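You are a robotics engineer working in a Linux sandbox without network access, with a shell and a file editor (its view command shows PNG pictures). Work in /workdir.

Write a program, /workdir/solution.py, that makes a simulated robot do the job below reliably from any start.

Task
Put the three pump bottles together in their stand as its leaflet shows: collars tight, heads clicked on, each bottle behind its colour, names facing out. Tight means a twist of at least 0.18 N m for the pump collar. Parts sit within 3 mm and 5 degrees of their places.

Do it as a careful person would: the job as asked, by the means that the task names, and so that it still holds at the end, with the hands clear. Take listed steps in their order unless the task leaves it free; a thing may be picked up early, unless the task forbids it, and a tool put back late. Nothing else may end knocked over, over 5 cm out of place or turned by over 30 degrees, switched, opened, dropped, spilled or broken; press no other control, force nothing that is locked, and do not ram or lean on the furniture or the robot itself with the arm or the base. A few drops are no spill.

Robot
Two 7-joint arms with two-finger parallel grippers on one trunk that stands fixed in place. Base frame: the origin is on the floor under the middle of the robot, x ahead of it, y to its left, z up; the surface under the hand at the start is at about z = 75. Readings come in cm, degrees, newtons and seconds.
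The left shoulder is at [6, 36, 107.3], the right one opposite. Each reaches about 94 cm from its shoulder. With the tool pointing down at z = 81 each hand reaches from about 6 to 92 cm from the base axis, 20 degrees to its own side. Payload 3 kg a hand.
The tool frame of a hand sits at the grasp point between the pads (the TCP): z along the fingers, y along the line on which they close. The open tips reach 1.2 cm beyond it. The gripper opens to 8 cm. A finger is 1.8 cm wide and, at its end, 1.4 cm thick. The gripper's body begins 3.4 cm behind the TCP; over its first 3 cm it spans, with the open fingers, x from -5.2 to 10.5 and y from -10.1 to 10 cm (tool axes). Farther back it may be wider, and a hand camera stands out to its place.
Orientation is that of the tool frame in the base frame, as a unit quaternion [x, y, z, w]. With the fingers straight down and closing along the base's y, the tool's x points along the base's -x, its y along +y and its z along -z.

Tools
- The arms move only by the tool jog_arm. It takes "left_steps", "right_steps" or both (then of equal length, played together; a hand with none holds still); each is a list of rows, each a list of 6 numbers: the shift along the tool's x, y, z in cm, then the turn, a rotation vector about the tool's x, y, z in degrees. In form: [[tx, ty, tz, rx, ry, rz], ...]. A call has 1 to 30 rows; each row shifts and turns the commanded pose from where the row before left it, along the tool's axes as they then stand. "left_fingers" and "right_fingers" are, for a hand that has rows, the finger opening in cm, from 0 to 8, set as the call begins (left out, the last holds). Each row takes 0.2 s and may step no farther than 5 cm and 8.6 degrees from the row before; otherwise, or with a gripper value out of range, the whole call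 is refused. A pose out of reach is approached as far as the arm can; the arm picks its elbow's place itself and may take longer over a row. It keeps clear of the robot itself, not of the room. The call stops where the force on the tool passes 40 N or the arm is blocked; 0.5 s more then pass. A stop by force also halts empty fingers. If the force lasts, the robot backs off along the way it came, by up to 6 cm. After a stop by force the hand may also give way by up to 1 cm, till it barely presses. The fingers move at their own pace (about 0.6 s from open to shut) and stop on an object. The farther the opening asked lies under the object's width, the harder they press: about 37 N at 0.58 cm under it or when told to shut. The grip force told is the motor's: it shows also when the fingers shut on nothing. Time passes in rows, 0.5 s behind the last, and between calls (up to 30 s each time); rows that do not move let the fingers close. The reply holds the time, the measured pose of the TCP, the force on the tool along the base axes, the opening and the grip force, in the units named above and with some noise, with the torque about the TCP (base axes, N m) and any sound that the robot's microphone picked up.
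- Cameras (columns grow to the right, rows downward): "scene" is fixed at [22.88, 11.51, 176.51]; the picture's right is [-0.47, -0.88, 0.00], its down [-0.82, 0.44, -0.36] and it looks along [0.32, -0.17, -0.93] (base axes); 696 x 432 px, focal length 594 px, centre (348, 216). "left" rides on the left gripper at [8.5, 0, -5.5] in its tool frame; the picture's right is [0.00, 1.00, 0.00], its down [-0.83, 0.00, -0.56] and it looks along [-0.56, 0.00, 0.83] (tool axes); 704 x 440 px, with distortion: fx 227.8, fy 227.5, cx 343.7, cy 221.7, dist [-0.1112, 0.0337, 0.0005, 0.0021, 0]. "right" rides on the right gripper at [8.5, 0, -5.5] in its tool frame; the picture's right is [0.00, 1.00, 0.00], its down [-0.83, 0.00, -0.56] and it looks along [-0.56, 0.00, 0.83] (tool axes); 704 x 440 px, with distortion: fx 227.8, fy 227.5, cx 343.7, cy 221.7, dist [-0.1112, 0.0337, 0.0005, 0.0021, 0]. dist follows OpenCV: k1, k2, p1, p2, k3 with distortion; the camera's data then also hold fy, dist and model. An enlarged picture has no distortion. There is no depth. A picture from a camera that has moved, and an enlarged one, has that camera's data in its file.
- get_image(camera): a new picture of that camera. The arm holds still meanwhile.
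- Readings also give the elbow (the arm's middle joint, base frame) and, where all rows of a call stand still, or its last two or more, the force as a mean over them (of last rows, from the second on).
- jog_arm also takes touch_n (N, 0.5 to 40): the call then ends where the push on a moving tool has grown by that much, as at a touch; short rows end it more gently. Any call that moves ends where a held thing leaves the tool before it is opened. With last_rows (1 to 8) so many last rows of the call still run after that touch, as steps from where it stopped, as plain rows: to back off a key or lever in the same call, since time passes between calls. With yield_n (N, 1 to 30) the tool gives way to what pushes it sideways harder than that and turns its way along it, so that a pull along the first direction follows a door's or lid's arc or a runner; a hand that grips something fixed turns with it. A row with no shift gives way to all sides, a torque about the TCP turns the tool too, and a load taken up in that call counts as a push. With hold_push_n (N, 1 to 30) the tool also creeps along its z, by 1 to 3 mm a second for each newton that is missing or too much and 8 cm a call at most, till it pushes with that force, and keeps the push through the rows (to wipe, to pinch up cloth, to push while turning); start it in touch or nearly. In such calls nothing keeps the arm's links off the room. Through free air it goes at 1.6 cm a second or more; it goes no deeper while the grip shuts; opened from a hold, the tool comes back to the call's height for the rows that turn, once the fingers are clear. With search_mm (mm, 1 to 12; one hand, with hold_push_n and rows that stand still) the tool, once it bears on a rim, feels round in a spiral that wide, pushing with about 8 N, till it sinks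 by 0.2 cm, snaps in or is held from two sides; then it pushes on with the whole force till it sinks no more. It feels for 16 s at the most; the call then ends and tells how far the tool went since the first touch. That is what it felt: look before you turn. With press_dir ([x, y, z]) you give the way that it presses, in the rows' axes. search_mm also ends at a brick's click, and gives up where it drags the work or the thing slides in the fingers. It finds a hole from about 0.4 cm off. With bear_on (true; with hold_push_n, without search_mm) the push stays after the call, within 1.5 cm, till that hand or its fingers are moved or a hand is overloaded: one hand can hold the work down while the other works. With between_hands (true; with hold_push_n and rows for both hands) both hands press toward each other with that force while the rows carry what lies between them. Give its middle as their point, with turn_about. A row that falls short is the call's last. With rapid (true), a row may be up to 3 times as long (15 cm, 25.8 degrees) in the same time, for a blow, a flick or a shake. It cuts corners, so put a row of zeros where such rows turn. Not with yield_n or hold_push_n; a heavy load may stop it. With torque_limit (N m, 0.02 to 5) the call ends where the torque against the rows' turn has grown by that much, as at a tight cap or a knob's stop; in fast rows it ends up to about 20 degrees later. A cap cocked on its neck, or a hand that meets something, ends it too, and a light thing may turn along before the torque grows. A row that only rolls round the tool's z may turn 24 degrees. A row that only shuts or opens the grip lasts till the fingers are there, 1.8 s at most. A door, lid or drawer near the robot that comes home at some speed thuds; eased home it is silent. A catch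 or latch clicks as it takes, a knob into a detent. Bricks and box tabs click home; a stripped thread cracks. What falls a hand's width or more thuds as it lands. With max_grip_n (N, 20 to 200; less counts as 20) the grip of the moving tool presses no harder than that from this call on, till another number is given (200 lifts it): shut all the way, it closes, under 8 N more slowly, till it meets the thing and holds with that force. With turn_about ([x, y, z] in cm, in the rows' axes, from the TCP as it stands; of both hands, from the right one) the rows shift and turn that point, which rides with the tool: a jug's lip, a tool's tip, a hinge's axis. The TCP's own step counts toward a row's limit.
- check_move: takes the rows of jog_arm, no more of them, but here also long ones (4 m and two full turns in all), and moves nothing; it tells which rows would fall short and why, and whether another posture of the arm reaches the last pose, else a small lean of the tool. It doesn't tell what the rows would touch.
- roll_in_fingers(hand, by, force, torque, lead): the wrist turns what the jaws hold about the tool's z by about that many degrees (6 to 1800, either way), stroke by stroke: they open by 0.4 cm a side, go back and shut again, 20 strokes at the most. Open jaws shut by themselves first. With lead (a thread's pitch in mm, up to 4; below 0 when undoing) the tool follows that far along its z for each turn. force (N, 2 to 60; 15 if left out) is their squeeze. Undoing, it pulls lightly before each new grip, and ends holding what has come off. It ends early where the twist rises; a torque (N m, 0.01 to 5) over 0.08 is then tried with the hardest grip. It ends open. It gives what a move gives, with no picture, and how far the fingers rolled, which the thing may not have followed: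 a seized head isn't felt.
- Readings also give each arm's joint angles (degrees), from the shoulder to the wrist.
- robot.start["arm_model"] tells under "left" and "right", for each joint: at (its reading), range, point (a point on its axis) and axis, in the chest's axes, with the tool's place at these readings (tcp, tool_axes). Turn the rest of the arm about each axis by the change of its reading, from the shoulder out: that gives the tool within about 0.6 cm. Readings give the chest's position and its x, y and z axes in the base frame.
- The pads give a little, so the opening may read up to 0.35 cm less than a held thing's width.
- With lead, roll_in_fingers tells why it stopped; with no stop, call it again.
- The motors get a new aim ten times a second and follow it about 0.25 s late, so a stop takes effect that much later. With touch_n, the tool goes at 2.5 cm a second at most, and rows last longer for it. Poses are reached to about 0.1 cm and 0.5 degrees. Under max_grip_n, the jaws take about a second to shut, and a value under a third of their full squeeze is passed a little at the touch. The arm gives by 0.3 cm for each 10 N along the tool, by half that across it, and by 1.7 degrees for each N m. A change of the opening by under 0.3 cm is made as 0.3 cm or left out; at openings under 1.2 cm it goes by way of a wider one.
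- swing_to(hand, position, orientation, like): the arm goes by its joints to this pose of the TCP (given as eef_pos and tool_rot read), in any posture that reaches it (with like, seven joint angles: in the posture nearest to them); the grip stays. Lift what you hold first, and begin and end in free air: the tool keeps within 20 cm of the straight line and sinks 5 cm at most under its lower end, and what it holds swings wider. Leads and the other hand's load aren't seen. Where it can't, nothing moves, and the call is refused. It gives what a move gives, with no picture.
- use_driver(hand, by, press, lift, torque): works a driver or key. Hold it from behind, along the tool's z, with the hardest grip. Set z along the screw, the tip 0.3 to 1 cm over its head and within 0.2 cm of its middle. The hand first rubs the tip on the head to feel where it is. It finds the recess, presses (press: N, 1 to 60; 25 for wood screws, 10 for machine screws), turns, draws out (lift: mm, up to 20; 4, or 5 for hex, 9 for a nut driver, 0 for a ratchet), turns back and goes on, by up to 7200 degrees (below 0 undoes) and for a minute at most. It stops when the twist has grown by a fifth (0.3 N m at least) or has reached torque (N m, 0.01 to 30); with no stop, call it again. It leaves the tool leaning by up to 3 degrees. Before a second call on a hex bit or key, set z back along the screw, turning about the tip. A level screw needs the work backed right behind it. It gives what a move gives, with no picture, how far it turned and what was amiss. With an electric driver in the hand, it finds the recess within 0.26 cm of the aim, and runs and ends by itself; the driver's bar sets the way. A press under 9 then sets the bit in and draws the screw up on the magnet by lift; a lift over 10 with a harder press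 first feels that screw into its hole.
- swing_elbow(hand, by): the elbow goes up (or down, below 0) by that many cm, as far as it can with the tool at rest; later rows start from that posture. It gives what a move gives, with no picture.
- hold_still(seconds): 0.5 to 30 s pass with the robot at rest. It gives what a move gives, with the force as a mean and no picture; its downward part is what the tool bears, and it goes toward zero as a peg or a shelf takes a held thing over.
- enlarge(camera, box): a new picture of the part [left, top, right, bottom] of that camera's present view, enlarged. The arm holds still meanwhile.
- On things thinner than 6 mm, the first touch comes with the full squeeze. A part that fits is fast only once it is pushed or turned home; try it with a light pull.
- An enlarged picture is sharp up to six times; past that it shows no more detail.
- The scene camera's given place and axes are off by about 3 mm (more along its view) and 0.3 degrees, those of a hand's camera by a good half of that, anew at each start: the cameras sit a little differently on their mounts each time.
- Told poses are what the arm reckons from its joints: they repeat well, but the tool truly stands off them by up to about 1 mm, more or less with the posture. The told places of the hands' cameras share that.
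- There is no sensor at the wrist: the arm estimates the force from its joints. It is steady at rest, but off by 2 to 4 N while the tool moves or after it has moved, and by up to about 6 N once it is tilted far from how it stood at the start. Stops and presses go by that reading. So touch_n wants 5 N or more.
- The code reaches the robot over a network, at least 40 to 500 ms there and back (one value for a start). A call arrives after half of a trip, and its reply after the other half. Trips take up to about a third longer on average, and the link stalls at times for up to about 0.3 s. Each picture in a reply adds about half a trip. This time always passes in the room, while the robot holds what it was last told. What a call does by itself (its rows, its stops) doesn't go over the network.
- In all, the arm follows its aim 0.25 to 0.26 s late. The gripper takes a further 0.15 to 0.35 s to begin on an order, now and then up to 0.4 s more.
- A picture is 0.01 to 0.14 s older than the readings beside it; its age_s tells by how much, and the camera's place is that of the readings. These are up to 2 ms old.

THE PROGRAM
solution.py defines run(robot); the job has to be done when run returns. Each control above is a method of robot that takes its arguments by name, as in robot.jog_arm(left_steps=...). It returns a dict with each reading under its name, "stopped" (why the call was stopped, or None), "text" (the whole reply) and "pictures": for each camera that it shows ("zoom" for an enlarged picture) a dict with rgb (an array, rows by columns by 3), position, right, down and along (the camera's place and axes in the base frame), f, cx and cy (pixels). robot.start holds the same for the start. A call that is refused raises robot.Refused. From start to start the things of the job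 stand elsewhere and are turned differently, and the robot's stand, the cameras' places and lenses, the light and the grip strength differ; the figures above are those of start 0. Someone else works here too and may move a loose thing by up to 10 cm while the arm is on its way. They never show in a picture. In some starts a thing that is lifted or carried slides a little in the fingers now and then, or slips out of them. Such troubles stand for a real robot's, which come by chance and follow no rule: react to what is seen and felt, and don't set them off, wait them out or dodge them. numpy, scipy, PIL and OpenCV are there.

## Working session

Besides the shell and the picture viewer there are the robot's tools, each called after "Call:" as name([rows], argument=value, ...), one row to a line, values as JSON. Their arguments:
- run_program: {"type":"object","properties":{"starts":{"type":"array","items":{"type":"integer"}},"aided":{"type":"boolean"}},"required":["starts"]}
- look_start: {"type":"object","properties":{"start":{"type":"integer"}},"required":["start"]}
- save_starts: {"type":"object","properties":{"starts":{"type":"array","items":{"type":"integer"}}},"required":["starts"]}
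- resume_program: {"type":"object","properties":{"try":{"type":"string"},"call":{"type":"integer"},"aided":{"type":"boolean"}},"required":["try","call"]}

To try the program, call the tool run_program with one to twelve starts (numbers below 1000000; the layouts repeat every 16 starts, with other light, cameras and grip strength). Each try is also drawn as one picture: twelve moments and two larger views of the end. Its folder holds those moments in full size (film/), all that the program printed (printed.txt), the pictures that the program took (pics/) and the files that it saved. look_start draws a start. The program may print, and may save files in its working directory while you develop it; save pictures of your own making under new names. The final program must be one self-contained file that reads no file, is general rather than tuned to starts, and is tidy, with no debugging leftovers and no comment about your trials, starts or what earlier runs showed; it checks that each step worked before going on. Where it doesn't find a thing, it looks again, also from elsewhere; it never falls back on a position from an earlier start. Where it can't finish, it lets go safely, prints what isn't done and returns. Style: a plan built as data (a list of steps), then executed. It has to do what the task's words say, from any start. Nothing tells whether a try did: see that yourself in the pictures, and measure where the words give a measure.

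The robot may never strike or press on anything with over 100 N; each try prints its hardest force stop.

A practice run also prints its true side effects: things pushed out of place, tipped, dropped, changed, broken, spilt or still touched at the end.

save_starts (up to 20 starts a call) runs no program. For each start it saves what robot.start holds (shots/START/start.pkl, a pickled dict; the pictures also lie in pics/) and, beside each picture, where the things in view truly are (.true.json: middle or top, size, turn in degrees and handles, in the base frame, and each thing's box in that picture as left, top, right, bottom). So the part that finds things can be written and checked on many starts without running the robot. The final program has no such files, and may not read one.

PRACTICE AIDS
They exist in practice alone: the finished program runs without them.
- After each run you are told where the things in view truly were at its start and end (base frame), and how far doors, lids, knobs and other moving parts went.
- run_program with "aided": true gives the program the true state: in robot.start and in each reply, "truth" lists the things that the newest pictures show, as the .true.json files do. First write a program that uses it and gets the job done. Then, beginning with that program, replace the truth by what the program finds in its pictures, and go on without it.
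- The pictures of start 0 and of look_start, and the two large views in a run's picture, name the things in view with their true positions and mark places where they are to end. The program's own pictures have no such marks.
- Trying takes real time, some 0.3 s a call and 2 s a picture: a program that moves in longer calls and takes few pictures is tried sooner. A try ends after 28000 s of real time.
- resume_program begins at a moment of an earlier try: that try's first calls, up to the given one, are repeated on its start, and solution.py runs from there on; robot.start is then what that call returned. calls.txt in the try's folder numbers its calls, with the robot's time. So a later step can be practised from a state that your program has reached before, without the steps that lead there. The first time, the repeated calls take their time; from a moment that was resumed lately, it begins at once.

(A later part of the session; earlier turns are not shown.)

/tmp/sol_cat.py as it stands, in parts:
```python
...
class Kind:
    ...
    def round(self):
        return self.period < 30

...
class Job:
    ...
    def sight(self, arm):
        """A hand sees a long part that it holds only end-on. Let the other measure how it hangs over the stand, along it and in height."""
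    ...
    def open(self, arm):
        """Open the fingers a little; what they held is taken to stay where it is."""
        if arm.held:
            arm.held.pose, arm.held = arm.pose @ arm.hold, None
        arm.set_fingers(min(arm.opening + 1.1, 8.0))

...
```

Call:
run_program(starts=[130,131,133,134,136,137,138,139,140,141,142,143], aided=false)

```text
start 130: the program ran to its end; ended at 1737 s after 1118 calls; force stops 0; side effects: none; picture: runs/030_start130/film.png
truly, at the start (base frame, cm): refill bottle middle [61.0, 13.5, 82.4], turned -90.0 degrees; pump chamber middle [61.0, -21.5, 82.5], turned -90.0 degrees; pump spring middle [41.4, 16.6, 77.7], turned -12.0 degrees; pump piston middle [41.1, 26.8, 78.3], turned 110.0 degrees; refill bottle middle [61.0, 21.9, 82.4], turned -86.0 degrees; pump chamber middle [61.0, -29.0, 82.5], turned -90.0 degrees; pump spring middle [52.2, 34.6, 77.7], turned 128.0 degrees; pump piston middle [36.4, 0.7, 78.3], turned -17.0 degrees; refill bottle middle [61.0, 30.3, 82.4], turned -93.0 degrees; pump chamber middle [61.0, -36.5, 82.5], turned -90.0 degrees; pump spring middle [40.1, 35.1, 77.7], turned -55.0 degrees; pump piston middle [53.8, 13.3, 78.3], turned 70.0 degrees; drip tray middle [42.3, -1.3, 77.0], turned 98.0 degrees; name strip middle [38.5, 21.0, 77.6], turned -90.0 degrees; pump collar middle [51.8, -23.3, 77.6], turned -93.0 degrees; pump head middle [42.1, -21.5, 77.2], turned -90.0 degrees
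truly, at the end (base frame, cm): refill bottle middle [58.7, 3.4, 83.2], turned -90.0 degrees; pump chamber middle [58.7, 3.4, 84.3], turned -89.0 degrees; pump spring middle [58.7, -11.4, 87.9], turned -11.0 degrees; pump piston middle [58.7, 3.3, 91.5], turned 110.0 degrees; refill bottle middle [58.7, -4.0, 83.2], turned -90.0 degrees; pump spring middle [58.7, -4.0, 87.9], turned 127.0 degrees; pump piston middle [58.6, -11.4, 91.5], turned -16.0 degrees; refill bottle middle [58.6, -11.4, 83.2], turned -90.0 degrees; pump spring middle [58.7, 3.4, 87.9], turned -54.0 degrees; pump piston middle [58.7, -4.0, 91.5], turned 68.0 degrees; drip tray middle [53.4, -4.1, 78.6], turned 90.0 degrees; name strip middle [51.0, -4.0, 79.2], turned -90.0 degrees; pump collar middle [58.7, 3.4, 89.6], turned -160.0 degrees; pump head middle [57.4, 3.3, 93.6], turned -90.0 degrees; pump collar middle [58.7, -4.0, 89.6], turned -99.0 degrees; pump head middle [57.3, -4.0, 93.7], turned -90.0 degrees
All steps are done.

start 131: the program ran to its end; ended at 1496 s after 1161 calls; force stops 0; side effects: none; picture: runs/030_start131/film.png
truly, at the start (base frame, cm): refill bottle middle [66.0, 13.5, 82.4], turned -90.0 degrees; pump chamber middle [66.0, -21.5, 82.5], turned -90.0 degrees; pump spring middle [56.3, 35.4, 77.7], turned -175.0 degrees; pump piston middle [50.6, 9.5, 78.3], turned 105.0 degrees; refill bottle middle [66.0, 21.9, 82.4], turned -86.0 degrees; pump chamber middle [66.0, -29.0, 82.5], turned -90.0 degrees; pump spring middle [39.9, 9.1, 77.7], turned -2.0 degrees; pump piston middle [60.1, 25.3, 78.3], turned 126.0 degrees; refill bottle middle [66.0, 30.3, 82.4], turned -93.0 degrees; pump chamber middle [66.0, -36.5,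 82.5], turned -90.0 degrees; pump spring middle [53.7, 29.3, 77.7], turned -38.0 degrees; pump piston middle [38.5, 14.8, 77.1], turned -13.0 degrees; drip tray middle [44.0, -5.6, 77.0], turned -50.0 degrees; name strip middle [43.5, 21.0, 77.6], turned -90.0 degrees; pump collar middle [57.0, -21.5, 77.6], turned -90.0 degrees; pump head middle [47.1, -21.5, 77.2], turned -90.0 degrees
truly, at the end (base frame, cm): refill bottle middle [63.7, 3.3, 83.2], turned -90.0 degrees; pump chamber middle [63.7, 3.3, 84.3], turned -87.0 degrees; pump spring middle [63.6, 3.3, 87.9], turned -174.0 degrees; pump piston middle [63.7, -11.5, 91.5], turned 103.0 degrees; refill bottle middle [63.7, -4.0, 83.2], turned -90.0 degrees; pump chamber middle [63.7, -4.0, 84.3], turned -89.0 degrees; pump spring middle [63.7, -11.6, 87.9], turned -3.0 degrees; pump piston middle [63.7, 3.3, 91.5], turned 128.0 degrees; refill bottle middle [63.7, -11.4, 83.2], turned -90.0 degrees; pump chamber middle [63.7, -11.5, 84.3], turned -109.0 degrees; pump spring middle [63.6, -3.9, 87.9], turned -29.0 degrees; pump piston middle [63.7, -4.0, 91.5], turned -12.0 degrees; drip tray middle [58.5, -4.1, 78.6], turned 90.0 degrees; name strip middle [56.0, -4.3, 79.6], turned -90.0 degrees; pump collar middle [63.7, 3.3, 89.6], turned -117.0 degrees; pump head middle [62.3, 3.3, 93.6], turned -90.0 degrees
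All steps are done.

start 133: the program ran to its end; ended at 1503 s after 1123 calls; force stops 0; side effects: none; picture: runs/030_start133/film.png
truly, at the start (base frame, cm): refill bottle middle [61.0, 18.5, 82.4], turned -90.0 degrees; pump chamber middle [61.0, -16.5, 82.5], turned -90.0 degrees; pump spring middle [45.3, -2.0, 77.7], turned 24.0 degrees; pump piston middle [52.9, 28.0, 78.3], turned -66.0 degrees; refill bottle middle [61.0, 26.9, 82.4], turned -86.0 degrees; pump chamber middle [61.0, -24.0, 82.5], turned -90.0 degrees; pump spring middle [35.1, 9.2, 77.7], turned -136.0 degrees; pump piston middle [48.3, 37.5, 78.3], turned 13.0 degrees; refill bottle middle [59.7, 35.7, 82.4], turned -77.0 degrees; pump chamber middle [61.0, -31.5, 82.5], turned -90.0 degrees; pump spring middle [45.1, 37.6, 77.7], turned 168.0 degrees; pump piston middle [54.4, 18.6, 78.3], turned -4.0 degrees; drip tray middle [35.2, -3.3, 77.0], turned -95.0 degrees; name strip middle [38.5, 26.0, 77.6], turned -90.0 degrees; pump collar middle [51.1, -16.4, 77.6], turned -36.0 degrees; pump head middle [42.1, -16.5, 77.2], turned -90.0 degrees
truly, at the end (base frame, cm): refill bottle middle [58.7, 8.4, 83.2], turned -90.0 degrees; pump chamber middle [58.7, 8.4, 84.3], turned -87.0 degrees; pump spring middle [58.7, -6.5, 87.9], turned 15.0 degrees; pump piston middle [58.7, 1.0, 91.5], turned -65.0 degrees; refill bottle middle [58.7, 1.0, 83.2], turned -90.0 degrees; pump piston middle [58.7, 8.4, 91.5], turned 15.0 degrees; refill bottle middle [58.7, -6.5, 83.2], turned -90.0 degrees; pump spring middle [58.7, 8.4, 87.9], turned 172.0 degrees; pump piston middle [58.6, -6.5, 91.5], turned 2.0 degrees; drip tray middle [53.6, 1.0, 78.6],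 turned -90.0 degrees; name strip middle [51.0, 1.0, 79.2], turned -90.0 degrees; pump collar middle [58.7, 8.4, 89.6], turned -43.0 degrees; pump head middle [57.3, 8.4, 93.6], turned -90.0 degrees; pump collar middle [58.7, 1.0, 89.6], turned -100.0 degrees; pump head middle [57.4, 1.0, 93.7], turned -90.0 degrees; pump collar middle [58.7, -6.5, 89.6], turned 20.0 degrees
All steps are done.

start 134: the program ran to its end; ended at 1609 s after 1269 calls; force stops 0; side effects: none; picture: runs/030_start134/film.png
truly, at the start (base frame, cm): refill bottle middle [76.0, 18.5, 82.4], turned -90.0 degrees; pump chamber middle [76.0, -16.5, 82.5], turned -90.0 degrees; pump spring middle [61.6, 13.8, 77.7], turned -60.0 degrees; pump piston middle [68.7, 44.2, 75.6], turned -25.0 degrees; refill bottle middle [76.0, 26.9, 82.4], turned -86.0 degrees; pump chamber middle [76.0, -24.0, 82.5], turned -90.0 degrees; pump spring middle [52.4, 0.3, 77.7], turned -175.0 degrees; pump piston middle [48.5, 14.6, 77.1], turned 1.0 degrees; refill bottle middle [76.0, 35.3, 82.4], turned -93.0 degrees; pump chamber middle [76.0, -31.5, 82.5], turned -90.0 degrees; pump spring middle [64.5, 39.9, 77.7], turned -99.0 degrees; pump piston middle [64.7, 27.2, 78.3], turned -143.0 degrees; drip tray middle [56.0, 1.0, 77.0], turned -90.0 degrees; name strip middle [53.5, 26.0, 77.6], turned -90.0 degrees; pump collar middle [67.0, -16.5, 77.6], turned -90.0 degrees; pump head middle [57.1, -16.5, 77.2], turned -90.0 degrees
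truly, at the end (base frame, cm): refill bottle middle [73.7, 8.4, 83.2], turned -90.0 degrees; pump chamber middle [73.7, 8.4, 84.3], turned -90.0 degrees; pump spring middle [73.7, 1.0, 87.9], turned -17.0 degrees; pump piston middle [73.7, 8.4, 91.5], turned -71.0 degrees; refill bottle middle [73.6, 1.1, 83.2], turned -90.0 degrees; pump chamber middle [73.6, 1.0, 84.3], turned -92.0 degrees; pump spring middle [73.7, -6.4, 87.9], turned -174.0 degrees; pump piston middle [73.7, -6.4, 91.5], turned 4.0 degrees; refill bottle middle [73.7, -6.4, 83.2], turned -90.0 degrees; pump chamber middle [73.7, -6.4, 84.3], turned -88.0 degrees; pump spring middle [73.7, 8.3, 87.9], turned -93.0 degrees; pump piston middle [73.6, 1.0, 91.5], turned -145.0 degrees; drip tray middle [68.5, 0.9, 78.6], turned -90.0 degrees; name strip middle [66.0, 0.9, 79.2], turned -90.0 degrees; pump collar middle [73.7, 8.4, 89.6], turned -173.0 degrees; pump head middle [72.4, 8.4, 93.6], turned -90.0 degrees
tighten the collar (right): the collar is not where it was
All steps are done.

start 136: the program ran to its end; ended at 1579 s after 1228 calls; force stops 0; side effects: none; picture: runs/030_start136/film.png
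truly, at the start (base frame, cm): refill bottle middle [71.0, 8.5, 82.4], turned -90.0 degrees; pump chamber middle [71.0, -26.5, 82.5], turned -90.0 degrees; pump spring middle [52.2, -12.5, 77.7], turned -170.0 degrees; pump piston middle [75.2, -4.9, 78.3], turned 146.0 degrees; refill bottle middle [71.0, 16.9, 82.4], turned -86.0 degrees; pump chamber middle [71.0, -34.0, 82.5], turned -90.0 degrees; pump spring middle [45.6, -5.3, 77.7], turned 37.0 degrees; pump piston middle [44.9, 16.7, 78.3], turned 88.0 degrees; refill bottle middle [71.0, 25.3, 82.4], turned -93.0 degrees; pump chamber middle [71.0, -41.5, 82.5], turned -90.0 degrees; pump spring middle [63.9, 27.8, 77.7], turned 42.0 degrees; pump piston middle [51.5, 22.4, 78.3], turned 129.0 degrees; drip tray middle [56.3, -13.0, 77.0], turned -86.0 degrees; name strip middle [48.5, 16.0, 77.6], turned -90.0 degrees; pump collar middle [62.0, -26.5, 77.6], turned -90.0 degrees; pump head middle [52.1, -26.5, 77.2], turned -90.0 degrees
truly, at the end (base frame, cm): refill bottle middle [68.7, -1.6, 83.2], turned -90.0 degrees; pump chamber middle [68.7, -1.6, 84.3], turned -100.0 degrees; pump spring middle [68.8, -16.4, 87.9], turned -168.0 degrees; pump piston middle [68.7, -16.4, 91.5], turned 165.0 degrees; refill bottle middle [68.7, -9.1, 83.2], turned -90.0 degrees; pump chamber middle [68.7, -9.1, 84.3], turned -94.0 degrees; pump spring middle [68.7, -9.1, 87.9], turned 26.0 degrees; pump piston middle [68.8, -9.0, 91.5], turned 82.0 degrees; refill bottle middle [68.7, -16.5, 83.2], turned -90.0 degrees; pump spring middle [68.8, -1.7, 87.9], turned 31.0 degrees; pump piston middle [68.7, -1.6, 91.5], turned 119.0 degrees; drip tray middle [63.5, -9.1, 78.6], turned -89.0 degrees; name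 strip middle [61.0, -9.0, 79.2], turned -90.0 degrees; pump collar middle [68.7, -16.5, 89.6], turned 84.0 degrees; pump head middle [67.3, -1.6, 93.7], turned -90.0 degrees; pump collar middle [68.7, -1.6, 89.6], turned -7.0 degrees
tighten the collar (left): the collar is not where it was
All steps are done.

start 137: the program ran to its end; ended at 1835 s after 1349 calls; force stops 0; side effects: none; picture: runs/030_start137/film.png
truly, at the start (base frame, cm): refill bottle middle [66.0, 3.5, 82.4], turned -90.0 degrees; pump chamber middle [66.0, -31.5, 82.5], turned -90.0 degrees; pump spring middle [60.6, 11.8, 77.7], turned 10.0 degrees; pump piston middle [52.3, -20.7, 78.3], turned 130.0 degrees; refill bottle middle [66.0, 11.9, 82.4], turned -86.0 degrees; pump chamber middle [66.0, -39.0, 82.5], turned -90.0 degrees; pump spring middle [46.4, 26.5, 76.6], turned -32.0 degrees; pump piston middle [56.7, 8.7, 78.3], turned -166.0 degrees; refill bottle middle [66.0, 20.3, 82.4], turned -93.0 degrees; pump chamber middle [66.0, -46.5, 82.5], turned -90.0 degrees; pump spring middle [46.6, 14.5, 77.7], turned -153.0 degrees; pump piston middle [58.7, 24.6, 78.3], turned -74.0 degrees; drip tray middle [43.9, -18.1, 77.0], turned 113.0 degrees; name strip middle [43.5, 11.0, 77.6], turned -90.0 degrees; pump collar middle [57.0, -31.5, 77.6], turned -90.0 degrees; pump head middle [47.1, -31.5, 77.2], turned -90.0 degrees
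truly, at the end (base frame, cm): refill bottle middle [63.7, -6.6, 83.2], turned -90.0 degrees; pump chamber middle [63.7, -6.5, 84.3], turned -94.0 degrees; pump spring middle [63.6, -14.1, 87.9], turned 1.0 degrees; pump piston middle [63.6, -21.3, 91.5], turned 127.0 degrees; refill bottle middle [63.6, -14.0, 83.2], turned -89.0 degrees; pump chamber middle [63.6, -14.0, 84.3], turned -81.0 degrees; pump spring middle [63.6, -21.3, 87.9], turned 142.0 degrees; pump piston middle [63.7, -14.0, 91.5], turned -172.0 degrees; refill bottle middle [63.6, -21.4, 83.2], turned -90.0 degrees; pump chamber middle [63.6, -21.3, 84.3], turned -89.0 degrees; pump spring middle [63.7, -6.6, 87.9], turned -155.0 degrees; pump piston middle [63.7, -6.5, 91.5], turned 126.0 degrees; drip tray middle [58.6, -14.0, 78.6], turned -90.0 degrees; name strip middle [56.0, -14.1, 79.2], turned -90.0 degrees; pump collar middle [63.7, -6.6, 89.6], turned -99.0 degrees; pump head middle [62.4, -6.5, 93.7], turned -90.0 degrees
put in the spring (right): no spring was found
put in the spring (right): there is no room to take the spring
put in the spring (right): the spring would not go in
put in the piston (left): the left arm stopped: stopped in row 6 (left hand): the held thing left the tool; the commanded pose is now the measured one
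All steps are done.

start 138: the program ran to its end; ended at 1815 s after 1147 calls; force stops 0; side effects: none; picture: runs/030_start138/film.png
truly, at the start (base frame, cm): refill bottle middle [56.0, 13.5, 82.4], turned -90.0 degrees; pump chamber middle [56.0, -21.5, 82.5], turned -90.0 degrees; pump spring middle [30.0, -2.8, 77.7], turned -59.0 degrees; pump piston middle [42.4, 2.3, 78.3], turned 74.0 degrees; refill bottle middle [56.0, 21.9, 82.4], turned -86.0 degrees; pump chamber middle [56.0, -29.0, 82.5], turned -90.0 degrees; pump piston middle [39.4, 7.1, 78.3], turned -103.0 degrees; refill bottle middle [56.0, 30.3, 82.4], turned -93.0 degrees; pump chamber middle [56.0, -36.5, 82.5], turned -90.0 degrees; pump spring middle [37.6, 22.3, 77.7], turned 112.0 degrees; pump piston middle [32.2, 2.3, 78.3], turned 173.0 degrees; drip tray middle [36.0, -4.0, 77.0], turned -90.0 degrees; name strip middle [33.5, 21.0, 77.6], turned -90.0 degrees; pump collar middle [48.5, -22.2, 77.6], turned -16.0 degrees; pump head middle [38.3, -22.2, 77.2], turned -117.0 degrees; pump collar middle [47.0, -29.0, 77.6], turned -90.0 degrees
truly, at the end (base frame, cm): refill bottle middle [53.7, 3.4, 83.2], turned -90.0 degrees; pump piston middle [53.7, -11.4, 91.5], turned 71.0 degrees; refill bottle middle [53.7, -4.1, 83.2], turned -90.0 degrees; pump piston middle [53.7, 3.4, 91.5], turned -105.0 degrees; refill bottle middle [53.7, -11.4, 83.2], turned -91.0 degrees; pump piston middle [53.7, -4.0, 91.5], turned 175.0 degrees; drip tray middle [48.4, -4.1, 78.6], turned 90.0 degrees; name strip middle [46.0, -4.0, 79.2], turned -90.0 degrees; pump collar middle [53.7, 3.4, 89.6], turned -41.0 degrees; pump head middle [52.4, 3.4,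 93.7], turned -90.0 degrees; pump collar middle [53.7, -4.1, 89.6], turned -98.0 degrees; pump head middle [52.3, -4.0, 93.6], turned -90.0 degrees; pump collar middle [53.7, -11.4, 89.6], turned 52.0 degrees; pump head middle [52.3, -11.4, 93.6], turned -90.0 degrees
All steps are done.

start 139: the program ran to its end; ended at 1633 s after 1230 calls; force stops 0; side effects: none; picture: runs/030_start139/film.png
truly, at the start (base frame, cm): refill bottle middle [56.0, 18.5, 82.4], turned -90.0 degrees; pump chamber middle [56.0, -16.5, 82.5], turned -90.0 degrees; pump spring middle [31.7, -4.1, 77.7], turned 21.0 degrees; pump piston middle [31.7, 11.0, 78.3], turned 134.0 degrees; refill bottle middle [56.0, 26.9, 82.4], turned -86.0 degrees; pump chamber middle [56.0, -24.0, 82.5], turned -90.0 degrees; pump spring middle [42.5, 34.4, 77.7], turned -64.0 degrees; pump piston middle [38.1, 22.8, 78.3], turned 135.0 degrees; refill bottle middle [56.0, 35.3, 82.4], turned -93.0 degrees; pump chamber middle [56.0, -31.5, 82.5], turned -90.0 degrees; pump spring middle [35.9, 15.2, 77.7], turned -95.0 degrees; pump piston middle [50.4, 29.4, 78.3], turned 180.0 degrees; drip tray middle [38.6, 2.7, 77.0], turned 100.0 degrees; name strip middle [33.5, 26.0, 77.6], turned -90.0 degrees; pump collar middle [48.5, -16.3, 77.6], turned -99.0 degrees; pump head middle [37.1, -16.5, 77.2], turned -90.0 degrees
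truly, at the end (base frame, cm): refill bottle middle [53.6, 8.4, 83.2], turned -89.0 degrees; pump chamber middle [53.6, 8.5, 84.3], turned -90.0 degrees; pump spring middle [53.6, -6.4, 87.9], turned 15.0 degrees; pump piston middle [53.7, -6.4, 91.5], turned 115.0 degrees; refill bottle middle [53.7, 1.0, 83.2], turned -90.0 degrees; pump chamber middle [53.6, 1.0, 84.3], turned -89.0 degrees; pump spring middle [53.7, 8.4, 87.9], turned -73.0 degrees; pump piston middle [53.7, 0.9, 91.5], turned 120.0 degrees; refill bottle middle [53.7, -6.4, 83.2], turned -90.0 degrees; pump spring middle [53.6, 0.9, 87.9], turned 152.0 degrees; pump piston middle [53.7, 8.4, 91.5], turned 179.0 degrees; drip tray middle [48.5, 1.0, 78.6], turned 91.0 degrees; name strip middle [46.0, 1.0, 79.2], turned -90.0 degrees; pump collar middle [53.6, 8.4, 89.6], turned -122.0 degrees; pump head middle [52.3, 8.4, 93.6], turned -89.0 degrees; pump collar middle [53.7, 1.0, 89.6], turned -102.0 degrees
put in the cream bottle: the left arm stopped: stopped in row 3 (left hand): the held thing left the tool; the commanded pose is now the measured one
put in the drip tray: the left arm stopped: stopped in row 2 (left hand): the held thing left the tool; the commanded pose is now the measured one
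All steps are done.

start 140: the program ran to its end; ended at 1757 s after 1142 calls; force stops 0; side effects: none; picture: runs/030_start140/film.png
truly, at the start (base frame, cm): refill bottle middle [61.0, 13.5, 82.4], turned -90.0 degrees; pump chamber middle [61.0, -21.5, 82.5], turned -90.0 degrees; pump spring middle [32.9, 11.5, 75.6], turned 78.0 degrees; pump piston middle [41.5, 23.6, 78.3], turned -75.0 degrees; refill bottle middle [61.0, 21.9, 82.4], turned -86.0 degrees; pump chamber middle [61.0, -29.0, 82.5], turned -90.0 degrees; pump spring middle [42.5, 20.0, 77.7], turned -59.0 degrees; pump piston middle [45.9, -0.8, 78.3], turned 132.0 degrees; refill bottle middle [61.0, 30.3, 82.4], turned -93.0 degrees; pump chamber middle [61.0, -36.5, 82.5], turned -90.0 degrees; pump spring middle [65.3, -2.9, 77.7], turned 90.0 degrees; pump piston middle [35.1, 23.9, 78.3], turned -24.0 degrees; drip tray middle [39.3, -7.7, 77.0], turned 77.0 degrees; name strip middle [38.5, 21.0, 77.6], turned -90.0 degrees; pump collar middle [52.0, -21.5, 77.6], turned -90.0 degrees; pump head middle [45.1, -23.6, 77.2], turned 12.0 degrees
truly, at the end (base frame, cm): refill bottle middle [58.7, 3.3, 83.2], turned -90.0 degrees; pump chamber middle [58.7, 3.3, 84.3], turned -93.0 degrees; pump piston middle [58.6, -4.0, 91.5], turned -77.0 degrees; refill bottle middle [58.7, -4.0, 83.2], turned -90.0 degrees; pump chamber middle [58.6, -4.0, 84.3], turned -93.0 degrees; pump spring middle [58.8, 3.3, 87.9], turned -106.0 degrees; pump piston middle [58.6, -11.3, 91.5], turned 130.0 degrees; refill bottle middle [58.6, -11.4, 83.2], turned -90.0 degrees; pump spring middle [58.6, -11.4, 87.9], turned 92.0 degrees; pump piston middle [58.7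, 3.3, 91.5], turned -28.0 degrees; drip tray middle [53.4, -4.0, 78.6], turned -90.0 degrees; name strip middle [51.0, -4.1, 79.2], turned -90.0 degrees; pump collar middle [58.7, 3.3, 89.6], turned -130.0 degrees; pump head middle [57.3, 3.3, 93.6], turned -91.0 degrees; pump collar middle [58.7, -4.0, 89.6], turned -114.0 degrees; pump head middle [57.3, -4.0, 93.6], turned -90.0 degrees
All steps are done.

start 141: the program ran to its end; ended at 1810 s after 1306 calls; force stops 0; side effects: none; picture: runs/030_start141/film.png
truly, at the start (base frame, cm): refill bottle middle [61.0, 13.5, 82.4], turned -90.0 degrees; pump chamber middle [61.0, -21.5, 82.5], turned -90.0 degrees; pump spring middle [65.1, -3.2, 77.7], turned 73.0 degrees; pump piston middle [49.0, 20.6, 78.3], turned -130.0 degrees; refill bottle middle [61.0, 21.9, 82.4], turned -86.0 degrees; pump chamber middle [61.0, -29.0, 82.5], turned -90.0 degrees; pump spring middle [35.6, 5.5, 77.7], turned 75.0 degrees; pump piston middle [54.4, 12.3, 78.3], turned -154.0 degrees; refill bottle middle [61.0, 30.3, 82.4], turned -93.0 degrees; pump chamber middle [61.0, -36.5, 82.5], turned -90.0 degrees; pump spring middle [36.0, 20.1, 77.7], turned -66.0 degrees; pump piston middle [44.7, 35.5, 78.3], turned -123.0 degrees; drip tray middle [40.7, -6.6, 77.0], turned -118.0 degrees; name strip middle [38.5, 21.0, 77.6], turned -90.0 degrees; pump collar middle [52.0, -21.5, 77.6], turned -90.0 degrees; pump head middle [42.1, -21.5, 77.2], turned -90.0 degrees
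truly, at the end (base frame, cm): refill bottle middle [58.7, 3.3, 83.2], turned -90.0 degrees; pump chamber middle [58.7, 3.3, 84.3], turned -100.0 degrees; pump spring middle [58.7, -11.4, 87.9], turned 75.0 degrees; pump piston middle [58.6, -4.1, 91.5], turned -129.0 degrees; refill bottle middle [58.6, -4.1, 83.2], turned -90.0 degrees; pump chamber middle [58.6, -4.1, 84.3], turned -90.0 degrees; pump spring middle [58.6, -4.1, 87.9], turned 73.0 degrees; pump piston middle [58.6, -11.4, 91.5], turned -109.0 degrees; refill bottle middle [58.6, -11.4, 83.2], turned -90.0 degrees; pump chamber middle [58.7, -11.4, 84.3], turned -91.0 degrees; pump spring middle [58.7, 3.3, 87.9], turned -75.0 degrees; pump piston middle [58.7, 3.3, 91.5], turned -133.0 degrees; drip tray middle [53.4, -4.2, 79.1], turned 90.0 degrees; name strip middle [51.0, -4.0, 79.2], turned -90.0 degrees; pump collar middle [58.7, 3.3, 89.6], turned -103.0 degrees; pump head middle [57.4, 3.3, 93.7], turned -90.0 degrees
put in the chamber (right): the right arm stopped: stopped in row 4 (right hand): the held thing left the tool; the commanded pose is now the measured one
put in the drip tray: the drip tray does not sit in its place
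All steps are done.

start 142: the program ran to its end; ended at 1566 s after 1259 calls; force stops 0; side effects: none; picture: runs/030_start142/film.png
truly, at the start (base frame, cm): refill bottle middle [66.0, 18.5, 82.4], turned -90.0 degrees; pump chamber middle [66.0, -16.5, 82.5], turned -90.0 degrees; pump spring middle [46.3, 33.2, 77.7], turned 137.0 degrees; pump piston middle [57.9, 19.2, 78.3], turned -34.0 degrees; refill bottle middle [66.0, 26.9, 82.4], turned -86.0 degrees; pump chamber middle [66.0, -24.0, 82.5], turned -90.0 degrees; pump spring middle [46.2, 27.9, 77.7], turned -78.0 degrees; pump piston middle [45.9, 15.2, 78.3], turned 94.0 degrees; refill bottle middle [64.9, 37.2, 82.4], turned 41.0 degrees; pump chamber middle [66.0, -31.5, 82.5], turned -90.0 degrees; pump spring middle [58.5, 37.4, 77.7], turned -2.0 degrees; pump piston middle [54.5, 23.4, 78.3], turned 0.0 degrees; drip tray middle [40.4, 0.8, 77.0], turned -81.0 degrees; name strip middle [43.5, 26.0, 77.6], turned -90.0 degrees; pump collar middle [57.0, -16.5, 77.6], turned -90.0 degrees; pump head middle [50.0, -18.0, 77.2], turned 10.0 degrees
truly, at the end (base frame, cm): refill bottle middle [63.7, 8.4, 83.2], turned -89.0 degrees; pump chamber middle [63.7, 8.4, 84.3], turned -123.0 degrees; pump spring middle [63.7, 0.9, 87.9], turned 143.0 degrees; pump piston middle [63.7, 1.0, 91.5], turned -31.0 degrees; refill bottle middle [63.7, 1.0, 83.2], turned -90.0 degrees; pump chamber middle [63.7, 1.0, 84.3], turned -89.0 degrees; pump spring middle [63.7, -6.3, 87.9], turned -72.0 degrees; pump piston middle [63.7, -6.3, 91.5], turned 102.0 degrees; refill bottle middle [63.6, -6.4, 83.2], turned 0.0 degrees; pump chamber middle [63.6, -6.3, 84.3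], turned -106.0 degrees; pump spring middle [63.7, 8.4, 87.9], turned -52.0 degrees; pump piston middle [63.7, 8.4, 91.5], turned -34.0 degrees; drip tray middle [58.5, 0.9, 78.6], turned 89.0 degrees; name strip middle [56.0, 0.9, 79.2], turned -90.0 degrees; pump collar middle [63.7, 8.4, 89.6], turned -128.0 degrees; pump head middle [62.3, 8.3, 93.6], turned -89.0 degrees
put in the blue bottle: the left arm stopped: stopped in row 3 (left hand): the held thing left the tool; the commanded pose is now the measured one
tighten the collar (left): the collar is not where it was
put in the drip tray: the right arm stopped: stopped in row 4 (right hand): the held thing left the tool; the commanded pose is now the measured one
All steps are done.

start 143: the program ran to its end; ended at 2098 s after 1246 calls; force stops 0; side effects: none; picture: runs/030_start143/film.png
truly, at the start (base frame, cm): refill bottle middle [61.0, 13.5, 82.4], turned -90.0 degrees; pump chamber middle [61.0, -21.5, 82.5], turned -90.0 degrees; pump spring middle [42.3, 10.5, 77.7], turned -41.0 degrees; pump piston middle [34.6, 27.8, 78.3], turned 40.0 degrees; refill bottle middle [61.0, 21.9, 82.4], turned -86.0 degrees; pump chamber middle [61.0, -29.0, 82.5], turned -90.0 degrees; pump spring middle [50.3, 17.0, 77.7], turned -123.0 degrees; pump piston middle [50.1, 26.7, 78.3], turned -47.0 degrees; refill bottle middle [61.0, 30.3, 82.4], turned -93.0 degrees; pump chamber middle [61.0, -36.5, 82.5], turned -90.0 degrees; pump spring middle [47.5, 14.4, 77.7], turned -88.0 degrees; pump piston middle [50.6, 12.8, 78.3], turned -140.0 degrees; drip tray middle [33.4, -6.6, 76.6], turned -87.0 degrees; name strip middle [38.5, 21.0, 77.6], turned -90.0 degrees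; pump collar middle [52.0, -21.5, 77.6], turned -90.0 degrees; pump head middle [41.9, -20.2, 77.2], turned 179.0 degrees
truly, at the end (base frame, cm): refill bottle middle [58.7, 3.4, 83.2], turned -90.0 degrees; pump chamber middle [58.8, 3.3, 84.3], turned -92.0 degrees; pump spring middle [58.7, -11.5, 87.9], turned -41.0 degrees; pump piston middle [58.8, 3.4, 91.5], turned 36.0 degrees; refill bottle middle [58.7, -4.0, 83.2], turned -90.0 degrees; pump chamber middle [58.7, -4.1, 84.3], turned -85.0 degrees; pump spring middle [58.8, 3.3, 87.9], turned -170.0 degrees; pump piston middle [58.7, -4.0, 91.5], turned -70.0 degrees; refill bottle middle [58.7, -11.4, 83.2], turned -90.0 degrees; pump chamber middle [58.7, -11.5, 84.3], turned -90.0 degrees; pump spring middle [58.6, -4.0, 87.9], turned -85.0 degrees; pump piston middle [58.7, -11.5, 91.5], turned -142.0 degrees; drip tray middle [53.5, -4.0, 78.6], turned 90.0 degrees; name strip middle [51.1, -4.1, 79.2], turned -90.0 degrees; pump collar middle [58.7, 3.4, 89.6], turned -116.0 degrees; pump head middle [57.3, -11.5, 93.6], turned -90.0 degrees
put in the amber bottle: the left arm stopped: stopped in row 3 (left hand): the held thing left the tool; the commanded pose is now the measured one
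put in the drip tray: neither hand can take the drip tray
All steps are done.
```

```bash
cd /workdir; awk '/STEP put in the name strip/{f=1} f' runs/030_start131/log.txt | grep -v " route " | cut -c1-260; echo; awk '/STEP put in the drip tray/{f=1} /STEP put in the name/{f=0} f' runs/030_start141/log.txt | grep -v " route " | cut -c1-260
```

```text
[1097 p177 1414s] STEP put in the name strip
[1101 p178 1420s] names -1.00 1.76
[1103 p178 1424s] transfer name strip <[43.19 21.   76.31] yaw -0.1 lean 0.0> left cost 0.00 open 2.00 height 0.00
[1114 p181 1435s] relocated name strip <[43.45 21.03 75.88] yaw -0.2 lean 0.7> moved [ 0.26  0.03 -0.43] 0 0.96 
[1118 p181 1440s] settled 1 [-0.02  0.01 -0.01] 0.31
[1119 p181 1441s] gripped name strip 0.33 [1.1 1.2 2.4]
[1130 p185 1448s] hold name strip kept [ 0.24 -0.   -0.1 ] 1.42 slid [ 0.25 -0.   -0.06] 1.54 [0.99 0.99] 
[1130 p185 1448s] relocated stand <[63.66 -4.35 76.22] yaw -0.1 lean 0.5> moved [-0.08 -0.3   0.13] 0 0.95 
[1137 p186 1462s] sighted name strip stand [ 0.06  0.29 -0.07] 0.91 part [ 0.   -0.12  0.07] 1.03 0.94 
[1143 p186 1468s] settled 3 [ 0.04  0.07 -0.04] 0.11
[1144 p186 1471s] inserted name strip height 0.01 end 0.00 [2.1 1.3 3.2] 
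[1159 p189 1487s] relocated stand <[63.66 -4.38 76.14] yaw -0.3 lean 0.9> moved [ 0.   -0.04 -0.08] 0 0.64 
[1159 p189 1487s] relocated stand <[63.66 -4.38 76.13] yaw -0.3 lean 0.9> moved [ 0.   -0.04 -0.09] 0.30 0.63 
[1159 p189 1487s] names -1.00 1.49
[1159 p189 1487s] relocated name strip <[55.86 -4.18 77.86] yaw -0.3 lean 1.5> moved [-0.02  0.16  0.23] 0.75 0.91 
[1159 p189 1487s] CHECK put in the name strip <[-0.02  0.15  0.23] yaw -0.0 lean 1.3> spin -0.02
[1161 p189 1496s] cpu 116.79

[1112 p178 1548s] STEP put in the drip tray
[1115 p178 1555s] transfer drip tray <[40.49 -6.53 76.01] yaw 151.5 lean 0.0> left cost 0.00 open 1.30 height 0.00
[1128 p181 1572s] relocated drip tray <[40.72 -6.55 76.1 ] yaw 151.7 lean 0.2> moved [ 0.23 -0.03  0.09] 0 0.94 
[1133 p181 1579s] settled 2 [ 0.01 -0.03  0.02] 0.23
[1134 p181 1580s] gripped drip tray 0.26 [ 2.3 -2.3 -3.8]
[1147 p185 1597s] hold drip tray kept [-0.02  0.09  0.01] 0.61 slid [-0.7   0.05  0.16] 5.89 [0.82 0.94] 
[1147 p185 1597s] relocated stand <[58.66 -4.21 76.19] yaw -0.1 lean 0.2> moved [-0.07 -0.27  0.05] 0 0.90 
[1154 p186 1610s] sighted drip tray stand [ 0.06  0.24 -0.01] 0.93 part [ 0.    0.07 -0.02] 0.90 0.99 
[1157 p186 1614s] settled 1 [ 0.03  0.01 -0.01] 0.19
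[1158 p186 1616s] stop left stopped in row 10 (left hand): the force on the tool changed by as much as was asked; the  [52.18  4.43 80.25] for [52.18  4.44 80.04] [-1.3  1.7  3.8]
[1158 p186 1616s] inserted drip tray height 0.06 end 0.00 [-1.3  1.7  3.8] 
[1173 p189 1635s] relocated stand <[58.65 -4.19 76.21] yaw -0.1 lean 0.2> moved [-0.02  0.03  0.02] 0 0.81 
[1173 p189 1635s] relocated drip tray <[53.43 -4.18 78.1 ] yaw 0.3 lean 1.5> moved [ 0.07 -0.    0.31] 0.75 0.96 
[1173 p189 1635s] CHECK put in the drip tray <[ 0.07 -0.    0.31] yaw 0.3 lean 1.6> spin 0.33
[1173 p189 1635s] TROUBLE put in the drip tray the drip tray does not sit in its place
[1173 p189 1635s] STEP put in the drip tray
[1190 p197 1658s] found stand [(0.3, [58.6, -4.0, 76.3], 1), (0.14, [58.7, 2.8, 76.4], 1)]
[1191 p197 1658s] transfer drip tray <[53.43 -4.18 78.1 ] yaw 0.3 lean 1.5> right cost 0.00 open 1.30 height 0.00
[1207 p200 1683s] relocated drip tray <[53.62 -4.19 78.02] yaw 0.8 lean 1.5> moved [ 0.19 -0.01 -0.09] 0 0.94 
[1212 p200 1690s] settled 2 [0.03 0.   0.03] 0.13
[1213 p200 1691s] gripped drip tray 0.24 [-1.1  2.   0.8]
[1223 p204 1698s] hold drip tray kept [ 0.03 -0.05 -0.03] 0.36 slid [ 0.31 -0.04  0.  ] 2.83 [0.91 0.96] 
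[1223 p204 1698s] relocated stand <[58.72 -4.11 76.19] yaw -0.0 lean 0.5> moved [ 0.08  0.08 -0.01] 0 0.94 
[1226 p204 1704s] settled 1 [0.02 0.02 0.04] 0.21
[1227 p204 1706s] stop right stopped in row 10 (right hand): the force on the tool changed by as much as was asked; the [52.22  4.6  80.31] for [52.23  4.62 80.14] [-0.3  2.4  1.2]
[1227 p204 1706s] inserted drip tray height 0.03 end 0.00 [-0.3  2.4  1.2] 
[1242 p207 1725s] relocated stand <[58.75 -4.07 76.18] yaw 0.0 lean 0.3> moved [ 0.04  0.04 -0.02] 0 0.91 
[1242 p207 1725s] relocated drip tray <[53.53 -4.21 78.02] yaw 0.2 lean 1.8> moved [ 0.06 -0.13  0.27] 0.75 0.94 
[1242 p207 1725s] CHECK put in the drip tray <[ 0.06 -0.12  0.27] yaw 0.2 lean 2.0> spin 0.23
```

```bash
cd /workdir && cat > dev/longs.py <<'E'
import re,glob,sys
BY=[-9,-9,-4,-4,-14,1,1,1,-9,-14,-4,1,-4,-4,1,-4]
num=r'\s*(-?[\d.]+)'
for f in sorted(glob.glob('/workdir/runs/0[23]*/log.txt')):
    r=f.split('/')[3]
    if r[:3]<sys.argv[1] or r[:3]=='029': continue
    by=BY[int(r.split('start')[1])%16]; cur=None; out=''
    for l in open(f):
        if ' STEP ' in l:
            if out: print(r[:3],r[9:],out)
            cur='tray' if 'tray' in l else 'strip' if 'strip' in l else None; out=cur or ''
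        elif cur:
            if m:=re.search(r'relocated stand <\['+num*3,l): out+=' S%+.2f/%.2f'%(float(m[2])-by,float(m[3])-76.2)
            elif m:=re.search(r'sighted .* stand \['+num*3+r'\] (\S+) part \['+num*3,l): out+=' sight(st%s pt%s)'%(m[2],m[6])
            elif m:=re.search(r'inserted .* height (\S+)',l): out+=' h'+m[1]
            elif m:=re.search(r'CHECK .*<\['+num*3+r'\] yaw \S+ lean (\S+)>',l): out+=' CHECK y%s z%s lean %s'%(m[2],m[3],m[4])
            elif m:=re.search(r'settled \d \[',l): pass
            elif 'TROUBLE' in l: out+=' !'
            elif m:=re.search(r'transfer .* (left|right) ',l): out+=' '+m[1][0]
    if out: print(r[:3],r[9:],out)
E
python3 dev/longs.py 027 | cut -c1-170
```

```text
027 100 strip !
027 100 strip !
027 100 strip
027 103 strip !
027 103 strip !
027 103 strip !
027 103 strip !
027 103 strip !
027 103 tray !
027 103 tray !
027 103 tray !
027 103 tray !
027 103 tray !
027 106 strip !
027 106 strip !
027 106 strip !
027 106 strip !
027 106 strip
028 112 tray r S+0.07/-0.02 sight(st-0.25 pt-0.1) h0.11 S+0.05/0.04 CHECK y-0.09 z-0.12 lean 1.6
028 112 strip l S-0.27/0.08 sight(st0.29 pt-0.01) h0.11 S-0.20/0.01 CHECK y0.09 z-0.11 lean 0.2
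028 113 tray r S+0.11/0.06 sight(st-0.02 pt0.06) h0.03 S+0.12/-0.04
028 113 strip l S-0.06/0.02 h-0.04 S-0.04/0.03 CHECK y0.1 z-0.12 lean 0.3
028 114 tray r S+0.08/-0.02 sight(st-0.11 pt-0.06) h0.04 S+0.02/0.04 CHECK y0.01 z-0.12 lean 1.5
028 114 strip l S-0.10/-0.03 sight(st0.06 pt-0.04) h-0.06 S-0.09/-0.03 CHECK y0.11 z-0.17 lean 0.7 !
028 114 strip r S+0.07/-0.02 sight(st-0.05 pt0.08) h-0.06 S+0.01/0.01 CHECK y-0.09 z-0.07 lean 0.7
028 115 tray r S+0.09/0.00 sight(st-0.14 pt0.01) h0.06 S+0.05/0.02 CHECK y-0.02 z-0.12 lean 1.2
028 115 strip l S-0.10/0.00 h0.03 S-0.08/-0.01 CHECK y0.06 z-0.08 lean 0.2
028 116 tray r S+0.09/0.01 sight(st-0.16 pt-0.02) h-0.04 S+0.06/0.05 CHECK y0.05 z-0.07 lean 0.9
028 116 strip l S-0.12/-0.03 sight(st0.13 pt0.06) h-0.09 S-0.09/-0.02 CHECK y-0. z-0.12 lean 0.8
028 118 tray r S+0.11/0.02 sight(st-0.17 pt0.06) h0.03 S-0.07/-0.05 CHECK y0.03 z-0.02 lean 1.1
028 118 strip l S-0.10/0.04 sight(st0.07 pt0.09) h0.04 S-0.09/-0.01 CHECK y0.06 z-0.12 lean 0.4
028 119 tray l S+0.07/-0.01 h-0.04 S-0.02/0.02
028 119 strip l S-0.05/0.08 sight(st0.05 pt-0.07) h0.01 S-0.06/0.04 CHECK y0.07 z-0.08 lean 0.2
028 121 tray r S+0.05/-0.01 sight(st-0.14 pt-0.06) h0.08 S+0.01/0.00 CHECK y0.04 z-0.11 lean 0.7
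028 121 strip l S-0.11/0.05 sight(st0.09 pt-0.01) h-0.12 S-0.12/0.06 CHECK y0.04 z-0.09 lean 0.1
028 124 tray r S+0.13/0.05 sight(st-0.1 pt0.03) h0.04 S+0.06/0.08 CHECK y-0.07 z-0.07 lean 1.2
028 124 strip l S-0.10/0.06 sight(st0.06 pt0.04) h0.61 S-0.14/0.00 sight(st0.11 pt-0.17) h0.01 S-0.09/-0.03 CHECK y0.11 z-0.12 lean 0.5
028 127 tray r S-0.14/0.02 h-0.03 S-0.10/-0.06 CHECK y0.03 z-0.21 lean 0.4
028 127 strip l S-0.14/0.06 sight(st0.15 pt-0.05) h0.02 S-0.14/0.04 CHECK y0.14 z-0.13 lean 0.6
030 130 tray r S+0.11/-0.01 sight(st-0.15 pt0.05) h0.07 S+0.06/0.00 CHECK y-0.04 z-0.11 lean 1.4
030 130 strip l S-0.16/0.02 sight(st0.2 pt0.19) h-0.03 S-0.13/0.00 CHECK y0.11 z-0.17 lean 0.7
030 131 tray r S+0.19/0.01 sight(st-0.19 pt0.) h0.01 S-0.05/-0.11 CHECK y-0.07 z-0.06 lean 1.7
030 131 strip l S-0.35/0.02 sight(st0.29 pt-0.12) h0.01 S-0.38/-0.06 S-0.38/-0.07 CHECK y0.15 z0.23 lean 1.3
030 133 tray l S-0.02/-0.05 h-0.02 S-0.06/-0.02
030 133 strip l S-0.15/-0.01 sight(st0.1 pt0.13) h0.05 S-0.13/0.00 CHECK y0.08 z-0.16 lean 0.7
030 134 tray r S+0.05/-0.05 sight(st-0.03 pt0.03) h0.84 S+0.05/-0.02 sight(st-0.03 pt-0.02) h0.08 S+0.04/0.00 CHECK y-0.13 z-0.06 lean 0.3
030 134 strip l S-0.04/0.05 sight(st0.04 pt-0.05) h-0.04 S-0.01/0.03 CHECK y-0.01 z-0.09 lean 0.1
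030 136 tray r S+0.12/0.02 sight(st-0.18 pt0.09) h0.02 S+0.07/-0.02 CHECK y-0.09 z-0.02 lean 1.4
030 136 strip l S-0.02/0.04 sight(st-0.01 pt-0.01) h-0.09 S-0.04/0.08 CHECK y-0.01 z-0.13 lean 0.1
030 137 tray r S+0.07/0.03 sight(st-0.12 pt-0.02) h-0.02 S+0.02/0.03 CHECK y0.04 z-0.01 lean 1.2
030 137 strip l S-0.21/0.05 sight(st0.18 pt-0.04) h-0.03 S-0.16/0.02 CHECK y0.04 z-0.12 lean 0.4
030 138 tray r S-0.13/-0.02 h0.03 S-0.11/-0.03
030 138 strip l S-0.23/0.03 sight(st0.19 pt0.05) h0.65 S-0.20/0.07 sight(st0.12 pt0.05) h0.04 S-0.18/-0.04 CHECK y0.13 z-0.13 lean 0.2
030 139 tray l !
030 139 tray l S+0.09/0.01 h-0.03 S+0.04/0.02 CHECK y0.03 z-0.09 lean 1.1
030 139 strip l S+0.11/-0.01 h0.04 S+0.08/0.01 CHECK y-0.02 z-0.12 lean 0.4
030 140 tray r S+0.09/0.03 sight(st-0.1 pt0.04) h0.01 S-0.13/-0.07 CHECK y0.18 z-0.02 lean 0.4
030 140 strip l S-0.13/0.04 sight(st0.01 pt0.06) h-0.04 S-0.10/0.04 CHECK y0.09 z-0.16 lean 0.2
030 141 tray l S-0.21/-0.01 sight(st0.24 pt0.07) h0.06 S-0.19/0.01 CHECK y-0. z0.31 lean 1.6 !
030 141 tray r S-0.11/-0.01 h0.03 S-0.07/-0.02 CHECK y-0.12 z0.27 lean 2.0
030 141 strip l S-0.21/-0.01 sight(st0.24 pt-0.11) h0.02 S-0.20/-0.02 CHECK y0.13 z-0.12 lean 0.6
030 142 tray r !
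030 142 tray l S-0.14/0.03 sight(st0.2 pt0.06) h-0.00 S-0.09/-0.01 CHECK y0.02 z-0.14 lean 0.6
030 142 strip l S-0.11/0.03 sight(st0.15 pt0.03) h-0.04 S-0.08/0.00 CHECK y0.04 z-0.19 lean 0.2
030 143 tray !
030 143 tray r S-0.11/0.01 h-0.02 S-0.10/-0.03 CHECK y0.01 z-0.13 lean 0.9
030 143 strip l S-0.14/0.03 sight(st0.04 pt-0.) h-0.06 S-0.12/0.01 CHECK y0.08 z-0.23 lean 0.5
```

```bash
cd /workdir && python3 - <<'E'
import re,glob,numpy as np,collections
D=collections.defaultdict(list)
for f in glob.glob('/workdir/runs/028*/log.txt')+glob.glob('/workdir/runs/030*/log.txt'):
    for l in open(f):
        m=re.search(r'CHECK \w+(?: in| on)? the (.*?)(?: \(\w+\))? <\[([^\]]*)\] yaw (\S+) lean (\S+)> spin (\S+)',l)
        if m: D[m[1].split()[-1]].append([*map(float,m[2].split()),float(m[4]),float(m[5])])
for k,v in D.items():
    v=np.array(v); print(k,len(v),'z',np.percentile(v[:,2],[0,5,50,95,100]).round(2),'xy',np.percentile(np.hypot(v[:,0],v[:,1]),[50,95,100]).round(2),'lean',np.percentile(v[:,3],[50,95,100]).round(1),'spin',np.percentile(abs(v[:,4]),[50,95,100]).round(1))
E
grep -H TROUBLE runs/030*/log.txt | cut -c10-170 | sed 's/\/log.txt//'
```

```text
bottle 74 z [-0.2  -0.1  -0.03  0.08  0.11] xy [0.05 0.11 0.16] lean [0.4 1.1 1.7] spin [0.2 1.1 2.1]
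chamber 71 z [-0.17 -0.06  0.    0.03  0.04] xy [0.09 0.17 0.28] lean [0.8 1.2 1.6] spin [0. 0. 0.]
spring 69 z [0. 0. 0. 0. 0.] xy [0. 0. 0.] lean [0. 0. 0.] spin [0. 0. 0.]
piston 70 z [-0.07 -0.04  0.01  0.12  1.08] xy [0.06 0.14 0.15] lean [0.6 1.1 1.3] spin [0. 0. 0.]
collar 68 z [-0.25 -0.14 -0.09 -0.01  0.  ] xy [0.02 0.08 0.13] lean [0.8 1.1 1.2] spin [0.3 1.1 1.8]
head 71 z [-0.07 -0.03  0.07  0.32  0.38] xy [0.05 0.13 0.19] lean [0.4 0.8 1.2] spin [0.2 0.6 0.9]
tray 23 z [-0.21 -0.14 -0.07  0.24  0.31] xy [0.09 0.15 0.18] lean [1.1 1.7 2. ] spin [0.1 0.4 0.5]
strip 23 z [-0.23 -0.19 -0.12 -0.07  0.23] xy [0.09 0.27 0.35] lean [0.4 0.8 1.3] spin [0.1 0.2 0.2]
start134:[840 p134 1056s] TROUBLE tighten the collar (right) the collar is not where it was
start136:[640 p116 709s] TROUBLE tighten the collar (left) the collar is not where it was
start137:[392 p86 472s] TROUBLE put in the spring (right) no spring was found
start137:[438 p104 551s] TROUBLE put in the spring (right) there is no room to take the spring
start137:[506 p127 653s] TROUBLE put in the spring (right) the spring would not go in
start137:[621 p155 805s] TROUBLE put in the piston (left) the left arm stopped: stopped in row 6 (left hand): the held thing left the tool; the commanded
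start139:[84 p22 119s] TROUBLE put in the cream bottle the left arm stopped: stopped in row 3 (left hand): the held thing left the tool; the commanded po
start139:[1097 p175 1458s] TROUBLE put in the drip tray the left arm stopped: stopped in row 2 (left hand): the held thing left the tool; the commanded p
start141:[308 p57 405s] TROUBLE put in the chamber (right) the right arm stopped: stopped in row 4 (right hand): the held thing left the tool; the comman
start141:[1173 p189 1635s] TROUBLE put in the drip tray the drip tray does not sit in its place
start142:[133 p30 159s] TROUBLE put in the blue bottle the left arm stopped: stopped in row 3 (left hand): the held thing left the tool; the commanded po
start142:[655 p123 692s] TROUBLE tighten the collar (left) the collar is not where it was
start142:[1088 p185 1362s] TROUBLE put in the drip tray the right arm stopped: stopped in row 4 (right hand): the held thing left the tool; the commanded
start143:[44 p14 93s] TROUBLE put in the amber bottle the left arm stopped: stopped in row 3 (left hand): the held thing left the tool; the commanded pos
start143:[1080 p175 1832s] TROUBLE put in the drip tray neither hand can take the drip tray
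```

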